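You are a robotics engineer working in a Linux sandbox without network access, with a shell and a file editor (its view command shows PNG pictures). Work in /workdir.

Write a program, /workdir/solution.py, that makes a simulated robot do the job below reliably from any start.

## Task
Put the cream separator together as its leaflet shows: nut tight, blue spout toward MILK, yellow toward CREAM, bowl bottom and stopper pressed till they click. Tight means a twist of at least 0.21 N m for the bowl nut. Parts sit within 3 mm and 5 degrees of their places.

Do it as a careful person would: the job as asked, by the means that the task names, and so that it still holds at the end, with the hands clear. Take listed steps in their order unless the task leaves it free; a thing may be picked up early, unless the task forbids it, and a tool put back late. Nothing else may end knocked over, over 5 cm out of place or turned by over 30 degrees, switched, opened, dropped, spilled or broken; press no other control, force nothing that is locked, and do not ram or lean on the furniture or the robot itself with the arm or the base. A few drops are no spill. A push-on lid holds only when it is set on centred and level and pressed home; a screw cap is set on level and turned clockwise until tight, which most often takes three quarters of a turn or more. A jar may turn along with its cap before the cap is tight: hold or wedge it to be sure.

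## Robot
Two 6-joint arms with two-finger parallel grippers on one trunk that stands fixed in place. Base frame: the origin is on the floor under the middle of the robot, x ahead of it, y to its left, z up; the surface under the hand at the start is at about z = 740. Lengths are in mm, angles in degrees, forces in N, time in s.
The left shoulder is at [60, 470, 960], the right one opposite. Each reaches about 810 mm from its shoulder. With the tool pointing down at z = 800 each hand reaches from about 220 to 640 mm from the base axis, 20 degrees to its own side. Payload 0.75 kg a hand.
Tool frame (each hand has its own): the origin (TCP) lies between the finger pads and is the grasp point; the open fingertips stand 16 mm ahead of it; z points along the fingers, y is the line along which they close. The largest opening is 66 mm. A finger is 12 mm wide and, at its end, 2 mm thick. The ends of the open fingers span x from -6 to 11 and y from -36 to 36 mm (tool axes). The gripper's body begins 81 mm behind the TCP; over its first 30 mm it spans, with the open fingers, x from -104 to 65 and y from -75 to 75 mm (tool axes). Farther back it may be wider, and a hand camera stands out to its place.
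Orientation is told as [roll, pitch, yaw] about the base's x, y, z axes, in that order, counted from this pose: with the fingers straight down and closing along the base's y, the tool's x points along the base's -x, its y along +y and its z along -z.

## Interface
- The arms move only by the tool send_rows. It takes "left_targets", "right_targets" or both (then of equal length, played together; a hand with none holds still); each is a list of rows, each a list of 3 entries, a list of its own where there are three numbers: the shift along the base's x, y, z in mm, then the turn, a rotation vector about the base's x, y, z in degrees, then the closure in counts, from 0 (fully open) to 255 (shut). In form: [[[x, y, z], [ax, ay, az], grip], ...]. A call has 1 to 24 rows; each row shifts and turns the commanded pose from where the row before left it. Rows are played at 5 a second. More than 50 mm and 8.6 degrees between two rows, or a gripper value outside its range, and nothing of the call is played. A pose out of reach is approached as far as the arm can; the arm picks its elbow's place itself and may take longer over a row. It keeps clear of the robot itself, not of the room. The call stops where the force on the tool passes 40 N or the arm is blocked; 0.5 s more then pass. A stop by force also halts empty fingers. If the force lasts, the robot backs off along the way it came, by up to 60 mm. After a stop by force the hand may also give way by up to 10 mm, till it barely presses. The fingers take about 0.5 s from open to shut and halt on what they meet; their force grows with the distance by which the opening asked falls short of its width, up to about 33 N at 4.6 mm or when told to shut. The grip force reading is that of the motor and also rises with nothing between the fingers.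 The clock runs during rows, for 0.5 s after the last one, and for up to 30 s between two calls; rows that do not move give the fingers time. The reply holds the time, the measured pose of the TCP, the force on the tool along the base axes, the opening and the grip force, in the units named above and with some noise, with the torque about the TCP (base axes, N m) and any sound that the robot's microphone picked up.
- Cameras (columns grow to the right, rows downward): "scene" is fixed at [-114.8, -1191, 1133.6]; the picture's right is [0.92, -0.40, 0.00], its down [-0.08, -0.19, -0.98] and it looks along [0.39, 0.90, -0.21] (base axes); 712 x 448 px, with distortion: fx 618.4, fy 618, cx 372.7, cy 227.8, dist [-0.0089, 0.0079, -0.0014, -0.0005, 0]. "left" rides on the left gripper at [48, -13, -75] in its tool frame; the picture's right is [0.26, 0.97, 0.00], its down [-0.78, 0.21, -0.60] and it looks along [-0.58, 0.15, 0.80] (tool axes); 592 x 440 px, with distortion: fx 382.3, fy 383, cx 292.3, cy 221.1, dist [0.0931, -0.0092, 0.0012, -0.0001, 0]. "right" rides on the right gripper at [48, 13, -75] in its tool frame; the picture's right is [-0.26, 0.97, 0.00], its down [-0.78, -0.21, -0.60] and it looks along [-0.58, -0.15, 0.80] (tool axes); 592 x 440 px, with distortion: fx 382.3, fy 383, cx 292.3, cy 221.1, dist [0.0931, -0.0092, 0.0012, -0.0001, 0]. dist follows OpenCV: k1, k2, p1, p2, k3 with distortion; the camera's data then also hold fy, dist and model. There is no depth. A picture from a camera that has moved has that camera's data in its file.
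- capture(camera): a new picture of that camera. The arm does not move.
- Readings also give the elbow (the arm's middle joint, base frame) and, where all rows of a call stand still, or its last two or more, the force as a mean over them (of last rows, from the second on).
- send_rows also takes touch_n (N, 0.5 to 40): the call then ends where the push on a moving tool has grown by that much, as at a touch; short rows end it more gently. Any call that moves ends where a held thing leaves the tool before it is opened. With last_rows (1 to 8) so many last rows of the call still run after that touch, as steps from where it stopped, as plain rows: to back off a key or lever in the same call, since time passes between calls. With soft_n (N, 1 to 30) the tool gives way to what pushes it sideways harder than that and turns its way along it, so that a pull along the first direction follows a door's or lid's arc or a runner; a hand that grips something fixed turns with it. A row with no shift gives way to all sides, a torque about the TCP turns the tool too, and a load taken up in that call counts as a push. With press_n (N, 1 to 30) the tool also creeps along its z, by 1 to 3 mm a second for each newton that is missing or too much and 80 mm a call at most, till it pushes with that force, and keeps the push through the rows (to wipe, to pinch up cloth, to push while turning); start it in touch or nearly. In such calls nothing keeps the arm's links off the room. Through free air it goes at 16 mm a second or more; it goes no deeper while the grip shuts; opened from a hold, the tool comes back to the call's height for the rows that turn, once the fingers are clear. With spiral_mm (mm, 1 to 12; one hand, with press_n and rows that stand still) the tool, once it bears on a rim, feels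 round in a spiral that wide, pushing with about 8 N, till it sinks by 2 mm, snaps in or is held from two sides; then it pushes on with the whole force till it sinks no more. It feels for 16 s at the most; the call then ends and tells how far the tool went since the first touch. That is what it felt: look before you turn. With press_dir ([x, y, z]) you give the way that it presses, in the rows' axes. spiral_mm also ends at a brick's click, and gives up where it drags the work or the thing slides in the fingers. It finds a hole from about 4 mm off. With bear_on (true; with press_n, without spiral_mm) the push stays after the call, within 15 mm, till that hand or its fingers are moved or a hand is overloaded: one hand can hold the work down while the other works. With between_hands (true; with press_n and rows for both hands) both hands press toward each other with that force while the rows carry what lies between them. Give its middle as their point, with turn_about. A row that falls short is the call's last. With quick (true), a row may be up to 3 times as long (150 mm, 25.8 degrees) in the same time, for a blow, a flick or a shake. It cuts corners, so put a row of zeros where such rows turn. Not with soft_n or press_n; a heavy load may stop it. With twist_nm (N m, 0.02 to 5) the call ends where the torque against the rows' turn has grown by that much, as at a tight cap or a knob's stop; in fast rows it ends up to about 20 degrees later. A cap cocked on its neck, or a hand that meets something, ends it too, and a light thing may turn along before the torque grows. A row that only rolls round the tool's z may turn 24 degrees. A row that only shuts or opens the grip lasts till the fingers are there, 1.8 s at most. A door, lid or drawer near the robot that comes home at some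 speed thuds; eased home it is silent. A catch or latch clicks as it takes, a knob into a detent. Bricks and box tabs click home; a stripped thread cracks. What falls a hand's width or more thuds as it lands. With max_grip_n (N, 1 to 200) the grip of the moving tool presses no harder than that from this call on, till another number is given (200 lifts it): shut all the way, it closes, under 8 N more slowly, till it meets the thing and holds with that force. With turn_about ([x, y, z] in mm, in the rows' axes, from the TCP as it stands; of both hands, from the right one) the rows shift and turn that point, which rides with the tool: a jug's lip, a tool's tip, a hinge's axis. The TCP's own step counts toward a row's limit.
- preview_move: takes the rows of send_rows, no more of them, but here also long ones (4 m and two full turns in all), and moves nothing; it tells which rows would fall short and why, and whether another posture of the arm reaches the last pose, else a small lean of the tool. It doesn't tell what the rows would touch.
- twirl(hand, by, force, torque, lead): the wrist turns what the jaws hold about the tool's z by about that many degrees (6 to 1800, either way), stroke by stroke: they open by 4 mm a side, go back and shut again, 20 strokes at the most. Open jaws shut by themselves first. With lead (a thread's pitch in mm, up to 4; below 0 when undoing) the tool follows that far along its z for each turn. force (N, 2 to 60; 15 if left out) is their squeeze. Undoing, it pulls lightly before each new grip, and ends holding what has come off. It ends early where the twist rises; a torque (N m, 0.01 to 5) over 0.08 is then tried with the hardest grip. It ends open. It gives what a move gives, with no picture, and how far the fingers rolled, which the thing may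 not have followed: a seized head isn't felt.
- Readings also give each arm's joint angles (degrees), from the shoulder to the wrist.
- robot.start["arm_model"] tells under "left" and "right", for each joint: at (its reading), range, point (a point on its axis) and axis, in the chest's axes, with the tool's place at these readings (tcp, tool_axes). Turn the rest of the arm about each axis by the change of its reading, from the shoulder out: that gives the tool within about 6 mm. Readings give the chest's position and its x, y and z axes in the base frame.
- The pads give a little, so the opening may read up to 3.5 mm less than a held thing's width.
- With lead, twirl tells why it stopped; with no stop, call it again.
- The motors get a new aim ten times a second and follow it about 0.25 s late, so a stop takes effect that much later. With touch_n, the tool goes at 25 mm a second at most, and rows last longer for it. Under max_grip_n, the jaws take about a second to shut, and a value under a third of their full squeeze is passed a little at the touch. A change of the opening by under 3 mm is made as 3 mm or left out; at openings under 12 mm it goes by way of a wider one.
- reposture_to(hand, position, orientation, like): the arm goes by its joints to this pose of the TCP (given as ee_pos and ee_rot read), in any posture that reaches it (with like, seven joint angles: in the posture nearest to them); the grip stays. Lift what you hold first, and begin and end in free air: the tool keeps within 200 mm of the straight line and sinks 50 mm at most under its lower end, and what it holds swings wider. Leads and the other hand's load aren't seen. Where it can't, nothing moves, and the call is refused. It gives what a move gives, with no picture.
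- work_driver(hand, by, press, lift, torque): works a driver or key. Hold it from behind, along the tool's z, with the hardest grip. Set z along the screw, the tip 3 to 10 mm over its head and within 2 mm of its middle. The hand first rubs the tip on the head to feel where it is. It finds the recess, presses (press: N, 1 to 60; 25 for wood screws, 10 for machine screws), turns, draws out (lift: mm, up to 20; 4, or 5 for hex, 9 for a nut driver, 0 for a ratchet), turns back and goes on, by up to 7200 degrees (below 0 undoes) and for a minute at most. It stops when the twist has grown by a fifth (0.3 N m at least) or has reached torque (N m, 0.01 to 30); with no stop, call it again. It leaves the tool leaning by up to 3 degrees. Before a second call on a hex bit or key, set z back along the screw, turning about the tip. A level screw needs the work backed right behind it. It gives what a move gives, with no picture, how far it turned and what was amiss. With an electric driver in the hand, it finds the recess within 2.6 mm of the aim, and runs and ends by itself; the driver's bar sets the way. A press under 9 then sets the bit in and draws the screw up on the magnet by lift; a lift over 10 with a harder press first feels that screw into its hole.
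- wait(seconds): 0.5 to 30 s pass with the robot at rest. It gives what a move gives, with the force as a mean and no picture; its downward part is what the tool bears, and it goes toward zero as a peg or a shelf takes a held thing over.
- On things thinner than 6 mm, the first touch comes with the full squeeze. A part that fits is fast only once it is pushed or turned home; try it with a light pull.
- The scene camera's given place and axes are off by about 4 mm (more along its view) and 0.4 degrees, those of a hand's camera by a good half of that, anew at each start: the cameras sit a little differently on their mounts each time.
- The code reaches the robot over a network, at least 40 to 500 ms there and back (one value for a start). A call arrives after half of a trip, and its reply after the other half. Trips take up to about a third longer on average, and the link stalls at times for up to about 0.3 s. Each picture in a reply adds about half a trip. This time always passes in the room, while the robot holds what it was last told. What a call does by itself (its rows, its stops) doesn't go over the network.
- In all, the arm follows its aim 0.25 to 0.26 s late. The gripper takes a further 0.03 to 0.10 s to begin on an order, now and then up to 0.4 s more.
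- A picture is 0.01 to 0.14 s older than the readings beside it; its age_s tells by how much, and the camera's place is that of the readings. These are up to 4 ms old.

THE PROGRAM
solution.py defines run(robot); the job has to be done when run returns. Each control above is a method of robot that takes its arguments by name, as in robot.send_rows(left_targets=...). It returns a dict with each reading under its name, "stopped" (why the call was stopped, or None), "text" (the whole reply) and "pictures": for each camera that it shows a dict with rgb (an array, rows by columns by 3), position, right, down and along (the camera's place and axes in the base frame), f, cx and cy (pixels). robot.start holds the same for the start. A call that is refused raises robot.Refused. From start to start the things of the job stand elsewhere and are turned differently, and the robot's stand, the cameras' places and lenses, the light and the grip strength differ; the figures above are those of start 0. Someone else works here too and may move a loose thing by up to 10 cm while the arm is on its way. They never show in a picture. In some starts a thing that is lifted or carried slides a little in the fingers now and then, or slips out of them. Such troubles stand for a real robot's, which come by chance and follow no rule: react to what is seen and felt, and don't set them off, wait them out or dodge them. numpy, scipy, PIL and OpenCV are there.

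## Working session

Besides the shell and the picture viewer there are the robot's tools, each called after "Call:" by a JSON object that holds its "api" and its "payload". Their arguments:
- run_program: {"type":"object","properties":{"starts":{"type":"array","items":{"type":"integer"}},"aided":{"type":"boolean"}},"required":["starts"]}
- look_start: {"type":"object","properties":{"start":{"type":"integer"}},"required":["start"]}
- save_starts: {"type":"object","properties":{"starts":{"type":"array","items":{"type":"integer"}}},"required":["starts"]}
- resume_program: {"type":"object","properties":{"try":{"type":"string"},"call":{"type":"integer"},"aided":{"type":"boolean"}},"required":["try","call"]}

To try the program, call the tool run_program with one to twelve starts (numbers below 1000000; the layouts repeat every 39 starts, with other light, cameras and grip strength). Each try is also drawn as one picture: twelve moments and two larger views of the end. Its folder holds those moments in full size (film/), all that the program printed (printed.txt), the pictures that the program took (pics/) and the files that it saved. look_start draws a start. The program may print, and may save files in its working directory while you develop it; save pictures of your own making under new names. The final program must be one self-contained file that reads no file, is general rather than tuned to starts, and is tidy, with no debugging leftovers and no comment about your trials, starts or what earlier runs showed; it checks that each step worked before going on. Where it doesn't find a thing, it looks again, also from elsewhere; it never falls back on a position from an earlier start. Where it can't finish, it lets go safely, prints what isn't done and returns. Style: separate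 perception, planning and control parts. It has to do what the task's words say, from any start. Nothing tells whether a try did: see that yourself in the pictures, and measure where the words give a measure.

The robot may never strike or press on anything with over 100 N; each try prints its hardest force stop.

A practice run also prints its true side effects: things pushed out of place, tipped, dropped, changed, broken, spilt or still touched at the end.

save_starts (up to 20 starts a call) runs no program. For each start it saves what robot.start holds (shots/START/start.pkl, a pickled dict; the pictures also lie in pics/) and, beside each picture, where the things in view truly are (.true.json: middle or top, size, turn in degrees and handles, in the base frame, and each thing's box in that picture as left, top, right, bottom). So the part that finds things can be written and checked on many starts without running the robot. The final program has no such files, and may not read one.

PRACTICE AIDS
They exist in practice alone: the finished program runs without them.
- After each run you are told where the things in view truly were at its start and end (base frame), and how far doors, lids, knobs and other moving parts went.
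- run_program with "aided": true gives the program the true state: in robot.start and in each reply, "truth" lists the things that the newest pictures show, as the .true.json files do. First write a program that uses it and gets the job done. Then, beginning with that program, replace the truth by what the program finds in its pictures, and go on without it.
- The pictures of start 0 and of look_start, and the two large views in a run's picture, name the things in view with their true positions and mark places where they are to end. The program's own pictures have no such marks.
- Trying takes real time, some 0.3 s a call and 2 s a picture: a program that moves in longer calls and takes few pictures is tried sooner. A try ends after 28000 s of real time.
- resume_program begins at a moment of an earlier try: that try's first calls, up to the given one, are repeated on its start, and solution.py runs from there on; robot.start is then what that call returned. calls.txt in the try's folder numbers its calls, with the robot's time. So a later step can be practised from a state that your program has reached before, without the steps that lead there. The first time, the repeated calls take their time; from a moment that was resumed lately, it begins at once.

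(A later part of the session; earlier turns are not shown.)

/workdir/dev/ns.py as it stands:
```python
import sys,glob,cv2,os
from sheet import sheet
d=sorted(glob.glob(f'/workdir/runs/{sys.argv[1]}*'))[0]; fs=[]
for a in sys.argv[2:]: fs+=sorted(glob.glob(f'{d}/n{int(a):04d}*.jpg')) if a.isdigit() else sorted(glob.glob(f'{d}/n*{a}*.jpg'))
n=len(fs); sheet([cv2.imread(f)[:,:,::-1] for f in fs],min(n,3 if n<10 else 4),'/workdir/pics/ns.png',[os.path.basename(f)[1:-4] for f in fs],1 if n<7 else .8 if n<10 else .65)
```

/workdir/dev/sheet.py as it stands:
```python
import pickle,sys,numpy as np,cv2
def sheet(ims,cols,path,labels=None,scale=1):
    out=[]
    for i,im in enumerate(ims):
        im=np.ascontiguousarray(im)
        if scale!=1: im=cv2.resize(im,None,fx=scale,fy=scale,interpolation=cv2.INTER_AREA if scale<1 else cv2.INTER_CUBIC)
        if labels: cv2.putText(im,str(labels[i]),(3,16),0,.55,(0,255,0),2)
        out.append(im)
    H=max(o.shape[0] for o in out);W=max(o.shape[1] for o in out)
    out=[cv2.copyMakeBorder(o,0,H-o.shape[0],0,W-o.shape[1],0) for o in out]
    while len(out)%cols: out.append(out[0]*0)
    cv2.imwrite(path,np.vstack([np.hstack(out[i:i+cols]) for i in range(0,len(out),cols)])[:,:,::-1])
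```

View /workdir/runs/033_start129/film.png

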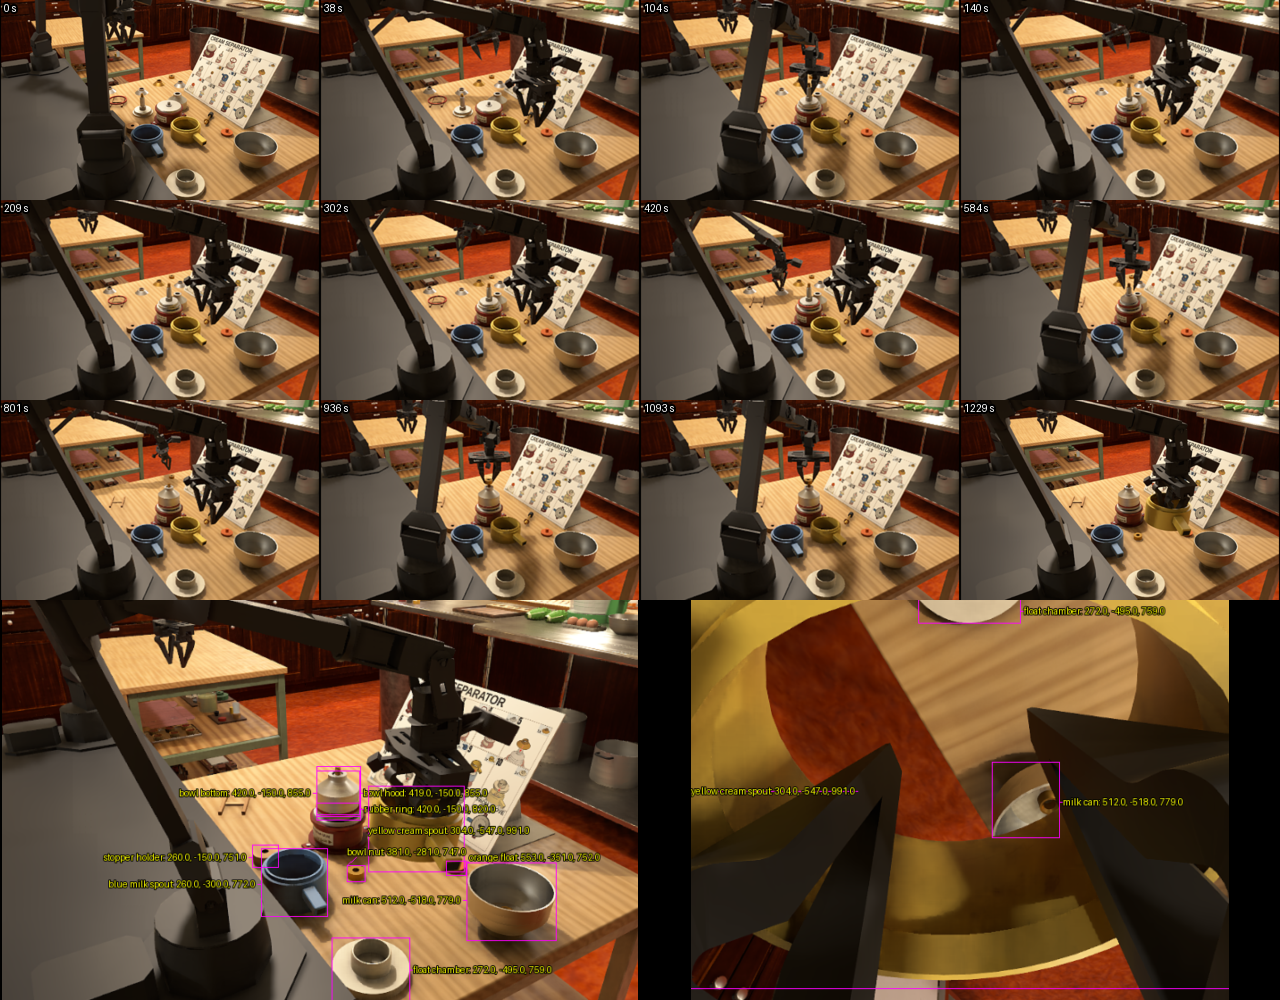

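```bash
cd /workdir; export OMP_NUM_THREADS=1; cat runs/033_start129/notes.txt | cut -c1-130 | sed -n '/^\[518\]/,/^\[575\]/p' | head -48; python dev/ns.py 033_start129 481 522 524
```

```text
[518] closed miss=[ 1.05  1.18 -0.21  0.21  0.15 -0.26] opening=30.20 width=31.60 f=[-0.7 -1.6  2.6]
[520] held scores=[0.49 0.47] moved=[ 0.   -0.52  0.14  0.94 -0.57 -0.  ]
[522] held scores=[0.52 0.48] moved=[-0.01 -0.01 -0.01 -0.48 -0.1   0.  ]
[523] down z=168.00 miss=[-0.26 -0.27 -0.64 -0.38  0.11 -0.06] f=[ 3.4  2.6 -0.1]
[524] held scores=[0.52 0.49] moved=[-0.01  0.18 -0.15  0.59  0.14 -0.  ]
[526] entry miss=[-0.28  0.17 -0.5   0.13 -0.03  0.03] f=[-2.5 -2.  -1.5]
[527] in miss=[-0.31  1.18  3.33  0.14 -0.15 -0.33] f=[-2.1 -0.6 12.7]
[528] in miss=[-0.04  1.2   3.31  0.25 -0.27  0.19] f=[-2.8 -1.8 13.1]
[529] in miss=[-0.03  1.19  3.31  0.25 -0.26  0.29] f=[-0.3 -0.1 12.5]
[530] in miss=[-0.03  1.33  3.28  0.34 -0.29  0.3 ] f=[-0.9  1.2 12.3]
[531] in miss=[ 0.07  1.32  3.28  0.34 -0.29  0.3 ] f=[-0.2  0.4 13. ]
[533] held scores=[0.51 0.48] moved=[ 0.04 -0.18  0.17 -0.37 -0.49  0.  ]
[536] entry miss=[-0.24 -0.99  0.32 -0.23  0.24  0.16] f=[-0.6  0.  -1.4]
[537] in miss=[-0.   -0.27  3.55 -0.01 -0.35  0.28] f=[-1.4 -0.1 12.1]
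[538] in miss=[ 0.32 -0.1   3.43  0.16 -0.51  0.21] f=[-2.8 -2.3 15.1]
[539] in miss=[ 1.06  0.74  3.46  0.3  -0.48 -0.1 ] f=[-4.6 -4.1  6.6]
[540] in miss=[ 1.29  0.9   3.37  0.52 -0.45 -0.18] f=[-3.8 -2.9  8.9]
[541] in miss=[ 1.27  0.85  3.33  0.38 -0.49  0.11] f=[ 2.2  1.4 12.5]
[543] held scores=[0.53 0.49] moved=[-0.08 -0.02  0.09  0.16  0.31 -0.  ]
[545] entry miss=[ 1.08 -0.17 -1.04 -0.21  0.06 -0.01] f=[-2.4 -2.7 -1.1]
[546] in miss=[-0.29  0.59  3.34  0.01 -0.22  0.06] f=[-1.5 -1.2 11.3]
[547] in miss=[-0.09  0.69  3.34  0.01 -0.22  0.05] f=[-2.1 -2.1 12.9]
[548] in miss=[ 0.15  0.82  3.34  0.07 -0.35  0.07] f=[-0.4 -0.8 13.7]
[549] in miss=[ 1.74  0.85  3.21  0.16 -0.38  0.08] f=[-1.4  0.  14. ]
[550] in miss=[ 1.73  0.89  3.28  0.26 -0.42 -0.  ] f=[ 1.   1.2 12.9]
[552] held scores=[0.5  0.47] moved=[-0.07  0.08 -0.1  -0.23  0.65  0.  ]
[553] entry miss=[ 0.24  0.82 -0.16 -0.11  0.17  0.36] f=[ 3.8  3.3 -1.1]
[554] in miss=[ 0.05  0.39  3.11  0.22 -0.27 -0.03] f=[-2.1 -1.7 12.8]
[555] in miss=[ 0.18  0.55  3.11  0.29 -0.41 -0.21] f=[-3.5 -0.8 12.3]
[556] in miss=[ 0.18  0.55  3.11  0.29 -0.41 -0.21] f=[-1.6 -1.1 11.5]
[557] in miss=[ 0.28  2.03  3.11  0.28 -0.41 -0.11] f=[-0.9  0.3 12.6]
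[558] in miss=[ 0.31  2.14  3.09  0.36 -0.41  0.2 ] f=[-2.3  0.1 11.4]
[560] held scores=[0.52 0.49] moved=[ 0.04 -0.28  0.28 -0.85 -0.34 -0.  ]
[562] entry miss=[-1.61  0.28 -0.14  0.28  0.24 -0.3 ] f=[ 3.2  2.4 -1.5]
[563] in miss=[0.05 0.96 3.4  0.29 0.06 0.15] f=[-0.5 -1.3 11.5]
[564] in miss=[ 0.21  1.02  3.36  0.   -0.16  0.23] f=[-2.7 -1.   9.7]
[565] in miss=[ 0.51  1.23  3.3   0.27 -0.37  0.07] f=[-1.5 -1.2 13.2]
[566] in miss=[ 2.69  3.61  3.48  0.64 -0.52 -0.23] f=[-5.7 -3.8  5.4]
[567] in miss=[ 2.89  3.6   3.34  0.57 -0.7  -0.03] f=[-0.3  1.5  9.7]
[569] held scores=[0.53 0.5 ] moved=[-0.08 -0.28  0.33 -1.15  0.15 -0.01]
[570] entry miss=[ 0.23 -0.98  0.83 -0.01  0.01 -0.08] f=[ 5.   4.2 -1.3]
[571] in miss=[ 0.05  0.74  3.52  0.43 -0.21  0.14] f=[-3.  -1.5  5.5]
[572] in miss=[ 0.2   0.73  3.34  0.24 -0.46  0.24] f=[-1.4 -0.4 13.5]
[573] in miss=[ 0.19  0.84  3.34  0.24 -0.47  0.14] f=[-1.1 -0.7 12.1]
[574] in miss=[ 1.66  0.75  3.68  0.38 -0.43 -0.08] f=[-2.7 -3.9  5.1]
[575] in miss=[ 1.75  0.76  3.58  0.38 -0.44 -0.18] f=[-0.4 -2.3  9.9]
```

```bash
cd /workdir; ls; wc -l src/*
```

```text
__pycache__
dev
pics
runs
shots
solution.py
src
src_v025
start0
   242 src/10_geometry.py
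   147 src/15_shapes.py
   241 src/20_pictures.py
   401 src/25_scene.py
   448 src/30_planning.py
    65 src/35_job.py
   205 src/50_control.py
   652 src/60_skills.py
  2401 total
```

```bash
cd /workdir; cat src/60_skills*
```

```text
# ======================================================================================
# Control: moving about and looking
# ======================================================================================

class Explorer:
    """Both arms with their cameras, and what they know of the table. One arm works at a time."""

    SURVEY = {"right": ((330, -520), (570, -500), (570, -290), (330, -310), (330, -100), (570, -90)),
              "left": ((330, 260), (600, 300), (540, 170), (570, 0), (330, 50))}

    def __init__(self, robot):
        self.link = Link(robot)
        self.arms = {side: Arm(self.link, side) for side in HANDS}
        self.cameras = {side: Camera(arm.model, robot.start["pictures"][side], arm.read_pose())
                        for side, arm in self.arms.items()}
        self.scene = Scene(list(self.cameras.values()))
        self.side = "left"
        self.load = None

    @property
    def arm(self):
        return self.arms[self.side]

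    @property
    def planner(self):
        return Planner(self.cameras, self.scene.things + self.scene.fixtures)

    def travel(self, q):
        arm = self.arm
        arm.refresh()
        if np.isnan(q).any():
            raise Trouble(f"the {self.side} arm can't reach there")
        arm.swing(self.planner.route(self.side, arm.q, q, arm.opening, self.load))

    def go_to(self, hand):
        self.travel(self.arm.model.joints(hand))

    def open_up(self):
        """Opens the fingers as wide as there is room for, which clears the camera's view."""
        arm, planner = self.arm, self.planner
        for opening in np.arange(arm.FULL_OPENING, arm.opening + 3, -8):
            if planner.gaps(self.side, arm.q[None], opening)[0] > 7:
                return arm.set_opening(opening)

    def park(self):
        shoulder = self.arm.model.shoulder
        outwards = 15 * DEG * np.sign(shoulder[1])
        self.go_to(pose(shoulder + [250, 250 * outwards, 10], pointing_down(outwards)))

    def use(self, side):
        """Takes the other arm out of the way first."""
        if side != self.side:
            self.park()
            self.side = side

    def picture(self):
        data = self.link.call("capture", camera=self.side)["pictures"][self.side]
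        return Picture.read(self.cameras[self.side], data, self.arm.opening)

    def look(self):
        picture = self.picture()
        self.scene.update(picture)
        return picture

    def go_see(self, point, distance, sides=HANDS, shun=(), side_on=UP):
        """Takes a camera to where it shows the point; False if there is no such place."""
        postures = {side: self.arms[side].q for side in sides}
        view = self.planner.view(postures, point, distance, shun, side_on)
        if view is not None:
            self.use(view[0])
            self.travel(view[1])
            self.open_up()
        return view is not None

    def survey(self):
        """Looks over the table, which also calibrates cameras and arms. Returns the pictures."""
        self.scene.fixtures = [Thing("leaflet", shift(600, y, TABLE), None) for y in (-430, 0, 430)]
        pictures = []
        for side, spots in self.SURVEY.items():
            own = [self.picture() for spot in spots if self.go_see(np.r_[spot, TABLE], 310, [side])]
            self.cameras[side].find_mount(own)
            pictures += own
        self.scene.survey(pictures)
        return pictures

    def search(self, kinds, views):
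        """Looks from place after place until no thing of these kinds is missing. Returns the pictures."""
        pictures = []
        for done in range(views):
            if not set(kinds) & set(self.scene.missing()):
                break
            spot = self.scene.likeliest_spot()
            note("search", missing=self.scene.missing(), spot=spot)
            if self.go_see(spot, (270, 220)[done % 2], shun=[picture.eye[:3, 3] for picture in pictures]):
                pictures.append(self.look())
                note("searched", missing=self.scene.missing(), draw=(pictures[-1], [(t.shape, t.pose) for t in self.scene.things if t.shown_in(pictures[-1])]))
            self.scene.rule_out(spot)
        return pictures


# ======================================================================================
# Control: taking, lowering and letting go
# ======================================================================================

class Handler(Explorer):
    """Handles parts. The load is the held part's kind and its pose in the hand frame."""

    def __init__(self, robot):
        super().__init__(robot)
        self.grip = None
        self.clear_height = 0.0

    @property
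    def load_pose(self):
        return self.arm.pose @ self.load[1]

    @property
    def foot(self):
        return self.load[1][:3, 3]

    @property
    def height(self):
        return self.load_pose[2, 3] - TABLE

    def hand_for(self, at):
        return at @ inverse(self.load[1])

    def _set_load(self, load):
        self.load, self.scene.in_hand = load, load and load[0]

    def _feels_load(self):
        return -4 < self.arm.opening - self.grip.width < 2.5 and self.arm.opening > 0.25 * self.grip.width

    def take(self, thing, carry):
        self.use(carry.side)
        arm, self.grip = self.arm, carry.grip
        self.go_to(thing.pose @ carry.pick @ shift(z=-APPROACH))
        self.open_up()
        thing = self._sight_before_grip(thing)
        arm.set_opening(carry.grip.wide)
        arm.line(thing.pose @ carry.pick @ shift(z=-24))
        thing = self._sight_before_grip(thing, sure=True)
        goal = thing.pose @ carry.pick
        for back in (12, 5):
            arm.line(goal @ shift(z=-back))
        arm.settle(goal, across=1.3)
        note("at grip", miss=difference(arm.pose, goal))
        self.scene.remove(thing)
        self._set_load((thing.kind, inverse(arm.pose) @ thing.pose))
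        under = [other.place[2] + other.shape.height - 11 for other in self.scene.things
                 if other.placed and np.linalg.norm((other.place - thing.place)[:2]) < 60]
        self.clear_height = max([thing.place[2], *under]) + 25 - TABLE
        arm.set_opening(0)
        note("closed", miss=difference(arm.pose, goal), opening=arm.opening, width=carry.grip.width, f=arm.force)
        if not self._feels_load():
            raise Trouble(f"the fingers closed to {arm.opening:.1f} mm")
        self._set_load((thing.kind, inverse(carry.place) if thing.kind == "stopper" else inverse(arm.pose) @ thing.pose))
        self.lift_clear()
        self.inspect()

    def _sight_before_grip(self, thing, sure=False):
        picture = self.look()
        note("before grip", there=thing in self.scene.things, fresh=thing.shown_in(picture), s=thing.sightings[-1].support, share=thing.sightings[-1].share, off=axis_difference(thing.sightings[-1].pose, thing.pose), votes=thing.votes.max(), draw=(picture, [(thing.shape, thing.pose)]))
        if thing.shown_in(picture):
            return self.scene.renew(thing)
        if not sure or thing not in self.scene.things:
            self.scene.remove(thing)
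            self.scene.suspect(thing.place)
            raise Trouble("the part isn't where it was")
        return thing

    def inspect(self):
        """Finds how the load lies in the hand, and refines the scene with the same picture. False if it isn't seen."""
        picture, (kind, in_hand) = self.picture(), self.load
        if not self._feels_load():
            raise Trouble("the part has left the fingers")
        seen = find_held(picture, Thing(kind, self.arm.model.hand_pose(picture.q) @ in_hand, None))
        if seen:
            self._set_load((kind, seen.in_hand))
            self.scene.update(picture, [Thing(kind, seen.pose, None)])
        return bool(seen)

    def sink(self, at, step=8.0):
        """Lowers the load to a pose, or until something bears it. Returns how far above that it stays."""
        tries = 0
        while tries < 2 and (above := self.load_pose[2, 3] - at[2, 3]) > 0.7:
            self.arm.line(self.hand_for(shift(z=max(above - step, 0) - 1) @ at), step=4, free=False)
            note("in", miss=difference(self.load_pose, at), f=self.arm.force)
            tries = tries + 1 if above - (self.load_pose[2, 3] - at[2, 3]) < 1 else 0
        return self.load_pose[2, 3] - at[2, 3]

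    def lift_clear(self):
        """Draws the load up, off what it stood on."""
        hand, at, way = self.arm.pose, self.load_pose, self.clear_height - self.height
        for z in np.linspace(0, way, int(way // 27) + 2)[1:] if way > 3 else ():
            self.arm.line(lifted(hand, at, z), step=9, free=False)

    def let_go(self):
        arm = self.arm
        arm.relax()
        arm.set_opening(self.grip.narrow)
        self._set_load(None)
        self.back_off()

    def back_off(self):
        arm = self.arm
        hand = arm.pose
        for back in (8, 20, 45):
            arm.line(hand @ shift(z=-back))
        self.open_up()

    def set_down(self, spot, place):
        """Sets the load on the table, with the hand about at the pose place on it."""
        kind, hand = self.load[0], spot.pose @ place

        def aim():
            return spot.pose if SHAPES[kind].boxes else aimed(pose(spot.pose[:3, 3], hand @ self.load[1]), spot.pose[:3, 2])

        self.go_to(self.hand_for(shift(z=spot.above) @ aim()))
        self.clear_height = self.height
        self.inspect()
        self.arm.line(self.hand_for(shift(z=14) @ aim()))
        self.arm.line(self.hand_for(shift(z=5) @ aim()))
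        if self.sink(aim()) > 4:
            raise Trouble("something lies where the part was to be set down")
        thing = Thing.on_table(kind, self.load_pose)
        thing.pose = aimed(self.load_pose, thing.pose[:3, 2])
        self.let_go()
        self.scene.things.append(thing)
        if not thing.shown_in(self.look()):
            self.scene.remove(thing)
            self.scene.suspect(thing.place)

    def press(self, point, forces, lowest=-np.inf):
        """Pushes a point of the hand frame down harder and harder until it clicks; False if it doesn't."""
        arm = self.arm
        self.link.heard.clear()
        for force in forces:
            arm.push(-force * UP, point)
            note("push", F=force, z=apply(arm.pose, point)[2] - TABLE, f=arm.force)
            if self.link.clicked or arm.force[2] > 33 or apply(arm.pose, point)[2] < lowest:
                break
        arm.relax()
        return self.link.clicked


# ======================================================================================
# Control: the assembly
# ======================================================================================

class Assembler(Handler):
    """Works through the leaflet's steps."""

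    PITCH = 1.8
    TIGHT = 0.21
    AMPLE = 1.5 * TIGHT
    PUSHES = (8, 14, 19, 23, 27, 31, 35, 39)

    def __init__(self, robot):
        super().__init__(robot)
        self.base = self.milk = self.area = None
        self.topmost = None
        self.has_clicked = False
        self.attempt = 0

    # ---------------------------------------------------------------- finding out

    def prepare(self):
        pictures = self.survey()
        pictures += self.search(["base"], 8)
        if not self.scene.all_of("base"):
            raise Trouble("the separator's base isn't to be seen")
        self.base = self.scene.all_of("base")[0]
        self.base.placed = True
        self.scene.fixtures = [find_leaflet(self.base, pictures)]
        pictures += self.search(KINDS, 14)
        self.scene.fixtures += [Thing("rest", pose(np.r_[ring.place[:2], TABLE]), None)
                                for ring in self.scene.all_of("ring")]
        self.area = self.scene.outline()
        for around in np.array([180, 140, 220, 90, 270, 0]) * DEG:
            self.milk = milk_heading(self.base, pictures)
            if self.milk is not None:
                return
            if self.go_see(self.base.place + 25 * UP, 210, side_on=unit(np.array([np.cos(around), np.sin(around), 0.9]))):
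                pictures.append(self.look())
        raise Trouble("the label on the base can't be read")

    def candidates(self, step):
        """The loose things that would do for a step."""
        loose = self.scene.loose(step.kind)
        if step.kind != "disc" or not loose:
            return loose
        if "disc" in self.scene.missing():
            brass = [disc for disc in loose if disc.paleness < 0.35]
        else:
            brass = [min(loose, key=lambda disc: disc.paleness)]
        return [disc for disc in loose if (disc in brass) == ("brass" in step.name)]

    def on_stack(self, kind):
        return [thing for thing in self.scene.all_of(kind) if thing.placed][-1]

    def seat(self, step, give=0.0):
        """The pose of a step's part at home on the part that it fits onto, and by give nearer the base's axis."""
        off = (self.on_stack(step.onto).place - self.base.place)[:2]
        return shift(*unit(off) * max(np.linalg.norm(off) - give, 0)) @ seat_of(step, self.base, self.milk)

    # ---------------------------------------------------------------- fetching

    def fetch(self, step):
        """Takes a step's part so that it can go to its seat, if need be by way of a spot on the table."""
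        goal = goal_of(step, self.base, self.milk)
        for hop in range(4):
            self.search([step.kind], 14)
            planner, things = self.planner, self.candidates(step)
            if not things:
                raise Trouble("the part isn't to be seen")
            carry, thing = min(((planner.carry(thing, goal), thing) for thing in things),
                               key=lambda option: option[0].cost if option[0] else np.inf)
            direct = carry.cost if carry else np.inf
            relay = direct > 3.5 + 2 * hop and planner.relay(thing, goal, self.area, planner)
            note("plan", direct=direct, relay=relay and relay[0], side=carry and carry.side, tilt=carry and np.arccos(-carry.place[2, 2]) / DEG)
            if relay and relay[0] + 2 < direct:
                self.move(thing, *relay[1:])
            elif carry:
                self.take(thing, carry)
                return goal, carry
            else:
                break
        raise Trouble("no arm can bring the part to its place")

    def move(self, thing, spot, carry):
        note("move", kind=thing.kind, start=thing.place, to=spot.pose[:3, 3], side=carry.side, cost=carry.cost)
        self.take(thing, carry)
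        self.set_down(spot, carry.place)

    def planner_before(self, step):
        """A planner for the table as it will be when a step is due."""
        earlier = STEPS[len([thing for thing in self.scene.things if thing.placed]) - 1:STEPS.index(step)]
        stacked = [Thing(other.kind, seat_of(other, self.base, self.milk), None) for other in earlier]
        for thing in stacked:
            thing.placed = True
        used = {other.kind for other in earlier} - {step.kind}
        return self.planner.changed([thing for kind in used for thing in self.scene.loose(kind)], stacked)

    def make_room(self, step):
        """Moves away later parts that would be hard to get at once this step's part is on."""
        following = STEPS[STEPS.index(step) + 1:]
        for later in following:
            for thing in self.candidates(later) if later.kind != step.kind else ():
                if np.linalg.norm(thing.place - self.base.place) > 230:
                    continue
                due = self.planner_before(later)
                if due.pick_cost(thing) < 4:
                    continue
                now, then = self.planner.pick_cost(thing), self.planner_before(following[0]).pick_cost(thing)
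                note("room", kind=thing.kind, now=now, then=then)
                if now < 3 or now + 0.3 < then:
                    relay = self.planner.relay(thing, goal_of(later, self.base, self.milk), self.area, due)
                    if relay:
                        self.move(thing, *relay[1:])

    # ---------------------------------------------------------------- fitting

    def insert(self, step, goal, carry):
        """Brings the load over its seat and lowers it onto that, feeling round if it catches on a rim."""
        arm, hand = self.arm, goal.pose @ carry.place
        end = step.seat + step.drop + step.thread

        def aim(height, off=(0, 0)):
            seat = self.seat(step, give=0.5 if height > step.entry else 1.2)
            turned = seat if SHAPES[step.kind].boxes else aimed(hand @ self.load[1], UP)
            return pose(np.r_[seat[:2, 3] + off, TABLE + height], turned)

        top = end + goal.above
        self.go_to(self.hand_for(aim(top)))
        self.clear_height = top
        if not self.inspect():
            raise Trouble("the part doesn't show in the hand")
        for z in sorted({top - 7, *np.arange(step.entry + 8, top - 15, 22)}, reverse=True):
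            arm.line(self.hand_for(aim(z)), step=12)
            note("down", z=z, miss=difference(self.load_pose, aim(z)), f=arm.force)
        offs = np.vstack([np.zeros((2, 3)), circle_points(1.5, 0, 4), circle_points(2.5, 0, 6)])[:, :2]
        for done, off in enumerate(offs):
            self.inspect()
            arm.settle(self.hand_for(aim(step.entry + 2.5, off)), self.foot)
            note("entry", miss=difference(self.load_pose, aim(step.entry + 2.5)), f=arm.force)
            if step.kind == "ring":
                return arm.settle(self.hand_for(aim(end)), self.foot)
            self.sink(aim(max(end, step.entry - 4), off), step=6)
            above, aside = self.sink(aim(end)), np.linalg.norm((self.load_pose - aim(end))[:2, 3])
            if above < min((step.entry - end) / 2, 4) and (not step.thread or aside < 1.3 + 0.1 * done):
                return
            arm.line(self.hand_for(aim(step.entry + 6)), step=6, free=False)
        raise Trouble("the part doesn't go down to its seat")

    def find_seated(self, step, picture):
        """A step's part as the picture shows it on or near its seat, or None."""
        thing = Thing(step.kind, self.seat(step), None)
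        if step.kind == "stopper" and unit(picture.eye[:3, 3] - thing.place)[2] > np.cos(8 * DEG):
            return None
        others = [other for other in self.scene.things if other.placed and other is not self.topmost]
        found = find_near(picture, thing, others, 3 if step.play else 1.5, 7 + step.thread)
        note("seated", off=found and difference(found.pose, thing.pose), draw=(picture, [(thing.shape, found.pose)] if found else []))
        return found

    def sight_seated(self, step):
        """Looks for a step's part on the stack, from where the hand is and then from better places."""
        seat, shape, found = self.seat(step), SHAPES[step.kind], []
        top = apply(seat, np.array([50 * bool(shape.boxes), 0, shape.height]))
        eyes = [top + 190 * UP]
        for attempt in range(3):
            if attempt and not self.go_see(top, 190, shun=eyes):
                break
            picture = self.picture()
            eyes.append(picture.eye[:3, 3])
            thing = self.find_seated(step, picture)
            self.scene.update(picture)
            found += [thing] if thing else []
            if thing and (is_down(thing, seat) or len(found) > 1):
                return thing
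        return found[0] if found else None

    # ---------------------------------------------------------------- the nut

    def turn_nut(self, nut, sweep, **options):
        """Turns the hand about the nut's axis, clockwise, and follows the thread."""
        arm = self.arm
        angles = np.linspace(0, sweep, int(abs(sweep) / (8 * DEG)) + 2)[1:]
        poses = nut.pose @ turn(2, -angles) @ inverse(nut.pose) @ arm.pose
        poses[:, 2, 3] -= self.PITCH * np.maximum(angles, 0) / (2 * np.pi)
        arm.follow(arm.model.joints(poses), free=sweep < 0, **options)

    def nip_up(self, nut, idle):
        """Turns by small steps, which bound the twist. Returns the twist that the nut has borne twice.

        The fingers slide over the knurls, so the twist that they pass on rises and falls.
        """
        twists = [0.0]
        while len(twists) < 2 or (len(twists) < 16 and sorted(twists)[-2] < self.AMPLE):
            self.turn_nut(nut, 4 * DEG)
            twists.append(self.arm.twist - idle)
        note("nip", twists=np.array(twists), idle=idle)
        return sorted(twists)[-2]

    def tighten(self, step):
        """Screws the nut down stroke by stroke, and nips it up."""
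        nut, seat = self.find_seated(step, self.picture()) or self.sight_seated(step), self.seat(step)
        if nut is None:
            raise Trouble("the nut doesn't show on its thread")

        def raise_to(z):
            nut.pose = shift(z=np.clip(z - seat[2, 3], 0, step.thread)) @ seat

        raise_to(nut.place[2])
        side, hand, sweep = self.planner.stroke(nut)
        note("stroke", side=side, sweep=sweep / DEG, tilt=np.arccos(-hand[2, 2]) / DEG)
        self.use(side)
        arm, self.grip = self.arm, GRIPS["nut"]
        self.go_to(nut.pose @ hand @ shift(z=-45))
        arm.set_opening(self.grip.narrow)
        arm.line(nut.pose @ hand @ shift(z=-15))
        snug, idle, nips = False, [0.06], []
        for _ in range(int(9 * 2 * np.pi / sweep) + 6):
            arm.settle(nut.pose @ hand, across=1.2, up=1.2)
            seen = self.find_seated(step, self.picture())
            if seen is not None:
                raise_to((seen.place[2] + nut.place[2]) / 2)
            arm.set_opening(0)
            if not self._feels_load():
                raise Trouble(f"the fingers closed to {arm.opening:.1f} mm")
            start = heading(arm.pose[:3, 1])
            if snug:
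                nips.append(self.nip_up(nut, np.percentile(idle, 40)))
                if nips[-1] >= self.AMPLE or sum(nip > 1.15 * self.TIGHT for nip in nips) >= 3:
                    return self.let_go()
                snug = nips[-1] > 0.5 * self.TIGHT
            else:
                try:
                    self.turn_nut(nut, sweep, twist_nm=0.18)
                    idle.append(arm.twist)
                    snug = nut.place[2] < seat[2, 3] + 0.3
                except Stopped:
                    snug = True
                note("turned", twist=arm.twist, snug=snug, f=arm.force, z=nut.place[2] - TABLE)
            turned = wrap(start - heading(arm.pose[:3, 1]) - sweep / 2) + sweep / 2
            raise_to(nut.place[2] - self.PITCH * turned / (2 * np.pi))
            arm.relax()
            arm.set_opening(self.grip.narrow)
            self.turn_nut(nut, -turned)
        raise Trouble("the nut doesn't get tight")

    # ---------------------------------------------------------------- the job

    def reach_down(self, point, yaws=TURNS):
        """Brings the shut fingers down to just above a point. Returns the hand's pose at that point."""
        side, hand = self.planner.poke(point, yaws)
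        self.use(side)
        self.arm.set_opening(0)
        self.go_to(shift(z=35) @ hand)
        self.arm.line(shift(z=12) @ hand)
        self.arm.settle(shift(z=4) @ hand)
        return hand

    def withdraw(self, hand):
        for z in (10, 35):
            self.arm.line(shift(z=z) @ hand, free=z > 10)
        self.open_up()

    def press_home(self, thing):
        """Presses on the top of a part on the stack with the shut fingers. Returns whether that clicked."""
        top = apply(thing.pose, thing.shape.height * UP)
        hand = self.reach_down(top)
        self.link.heard.clear()
        self.arm.line(shift(z=-2) @ hand, step=4, free=False)
        note("poked", z=self.arm.pose[2, 3] - TABLE, miss=difference(self.arm.pose, hand), f=self.arm.force)
        clicked = self.link.clicked or self.press(apply(inverse(hand), top), self.PUSHES, top[2] - 8)
        self.withdraw(hand)
        return clicked

    def nudge_ring(self, ring, seat):
        """Pushes the low side of a ring that hangs on the boss inwards, so that its high side slips off that."""
        low = heading(ring.pose[:3, 2])
        inwards = -np.array([np.cos(low), np.sin(low), 0])
        foot = max(ring.place[2] - ring.shape.radius * np.sin(lean(ring.pose)), seat[2, 3])
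        way = 11 + max((seat[:3, 3] - ring.place) @ inwards, 0)
        beside = np.r_[seat[:2, 3], foot + 1.5] - (ring.shape.radius - 0.5 + way) * inwards
        hand = self.reach_down(beside, low + np.array([90, -90]) * DEG)
        self.arm.settle(hand)
        for inside in (way - 5, way, 0):
            self.arm.line(pose(inside * inwards) @ hand, step=4, free=False)
            note("nudge", miss=difference(self.arm.pose, pose(inside * inwards) @ hand), low=low / DEG, f=self.arm.force)
        self.withdraw(hand)

    def put_on(self, step):
        self.make_room(step)
        self.insert(step, *self.fetch(step))
        if step.clicks and step.onto == "base":
            self.has_clicked = self.press(self.foot, self.PUSHES, TABLE + step.seat - 3)
        if step.thread:
            self.arm.push(-4 * UP, self.foot)
            self.turn_nut(Thing(step.kind, aimed(self.load_pose, UP), None), 60 * DEG)
        self.let_go()
        self.stack(step)

    def stack(self, step):
        """Enters a step's part in the scene as standing in its seat."""
        self.topmost = Thing(step.kind, self.seat(step), spread(1, 1, 0.5))
        self.topmost.placed = True
        self.scene.things.append(self.topmost)

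    def finish(self, step):
        """Tightens or presses home a part that is on the stack, and checks by sight that it sits in its place."""
        if step.thread:
            self.tighten(step)
        seat, thing = self.seat(step), self.sight_seated(step)
        if thing and step.clicks and not self.has_clicked:
            self.has_clicked = self.press_home(thing)
            if not self.has_clicked:
                raise Trouble("the part doesn't click")
            thing = self.sight_seated(step)
        for _ in range(4):
            if thing and step.kind == "ring" and not is_down(thing, seat):
                self.nudge_ring(thing, seat)
                thing = self.sight_seated(step)
        if not thing or not is_down(thing, seat):
            raise Trouble("the part doesn't show in its seat")
        if step.play:
            note("misfit", share=misfit(thing, seat_of(step, self.base, self.milk)), off=difference(thing.pose, seat_of(step, self.base, self.milk)))
            if not self.sits_well(step, thing):
                raise Trouble("the part stands askew in its seat")
            self.topmost.pose = pose(np.r_[thing.place[:2], seat[2, 3]], aimed(thing.pose, UP))

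    def sits_well(self, step, thing):
        """At first, leaves a good margin for what comes on top."""
        allowed = min(0.75 + 0.05 * self.attempt, 0.9) if step.play else np.inf
        return is_down(thing, self.seat(step)) and misfit(thing, seat_of(step, self.base, self.milk)) < allowed

    def free_hand(self):
        """Sets down what the hand holds, or else opens it, and takes it away from things."""
        arm = self.arm
        arm.relax()
        if self.load and self._feels_load():
            self.lift_clear()
            self.inspect()
            spot = self.planner.refuge(self.side, Thing(self.load[0], self.load_pose, None), self.load[1], self.grip, self.area)
            return self.set_down(*spot)
        self.drop_load()

    def drop_load(self):
        arm = self.arm
        if self.load:
            self.scene.suspect(self.load_pose[:3, 3])
        self._set_load(None)
        if arm.opening < arm.FULL_OPENING - 2:
            arm.set_opening(max(arm.opening, self.grip.narrow))
            self.back_off()

    def recover(self, step):
        """After a trouble: frees the hand and finds out whether the step's part has stayed on the stack."""
        try:
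            self.free_hand()
        except Trouble as trouble:
            print(f"{step.name}: {trouble}")
            self.drop_load()
        if self.topmost is None and step.kind in self.scene.missing():
            self.stack(step)
        if self.topmost is not None:
            thing = self.sight_seated(step)
            if not (thing and (self.sits_well(step, thing) or step.clicks or step.thread or step.kind == "ring")):
                self.scene.things.remove(self.topmost)
                self.topmost = None
                if thing:
                    self.scene.add_loose(thing)
                else:
                    self.scene.suspect(self.base.place)

    def do(self, step):
        self.topmost, self.has_clicked = None, False
        for self.attempt in range(7):
            try:
                if self.attempt:
                    self.recover(step)
                if self.topmost is None:
                    self.put_on(step)
                return self.finish(step)
            except Trouble as trouble:
                print(f"{step.name}: {trouble}")
                note("TROUBLE", why=str(trouble))
        raise Trouble(f"gave up on the {step.name}")

    def stand_back(self):
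        """Lets go of everything and takes both hands away."""
        for action in (self.free_hand, self.drop_load, self.park):
            try:
                action()
            except Trouble as trouble:
                print(f"while standing back: {trouble}")


def run(robot):
    assembler, left = Assembler(robot), list(STEPS)
    try:
        assembler.prepare()
        while left:
            assembler.do(left[0])
            left.pop(0)
    except Trouble as trouble:
        print(trouble)
    assembler.stand_back()
    print("Not done: " + ", ".join(step.name for step in left) if left else "The separator is put together.")
```

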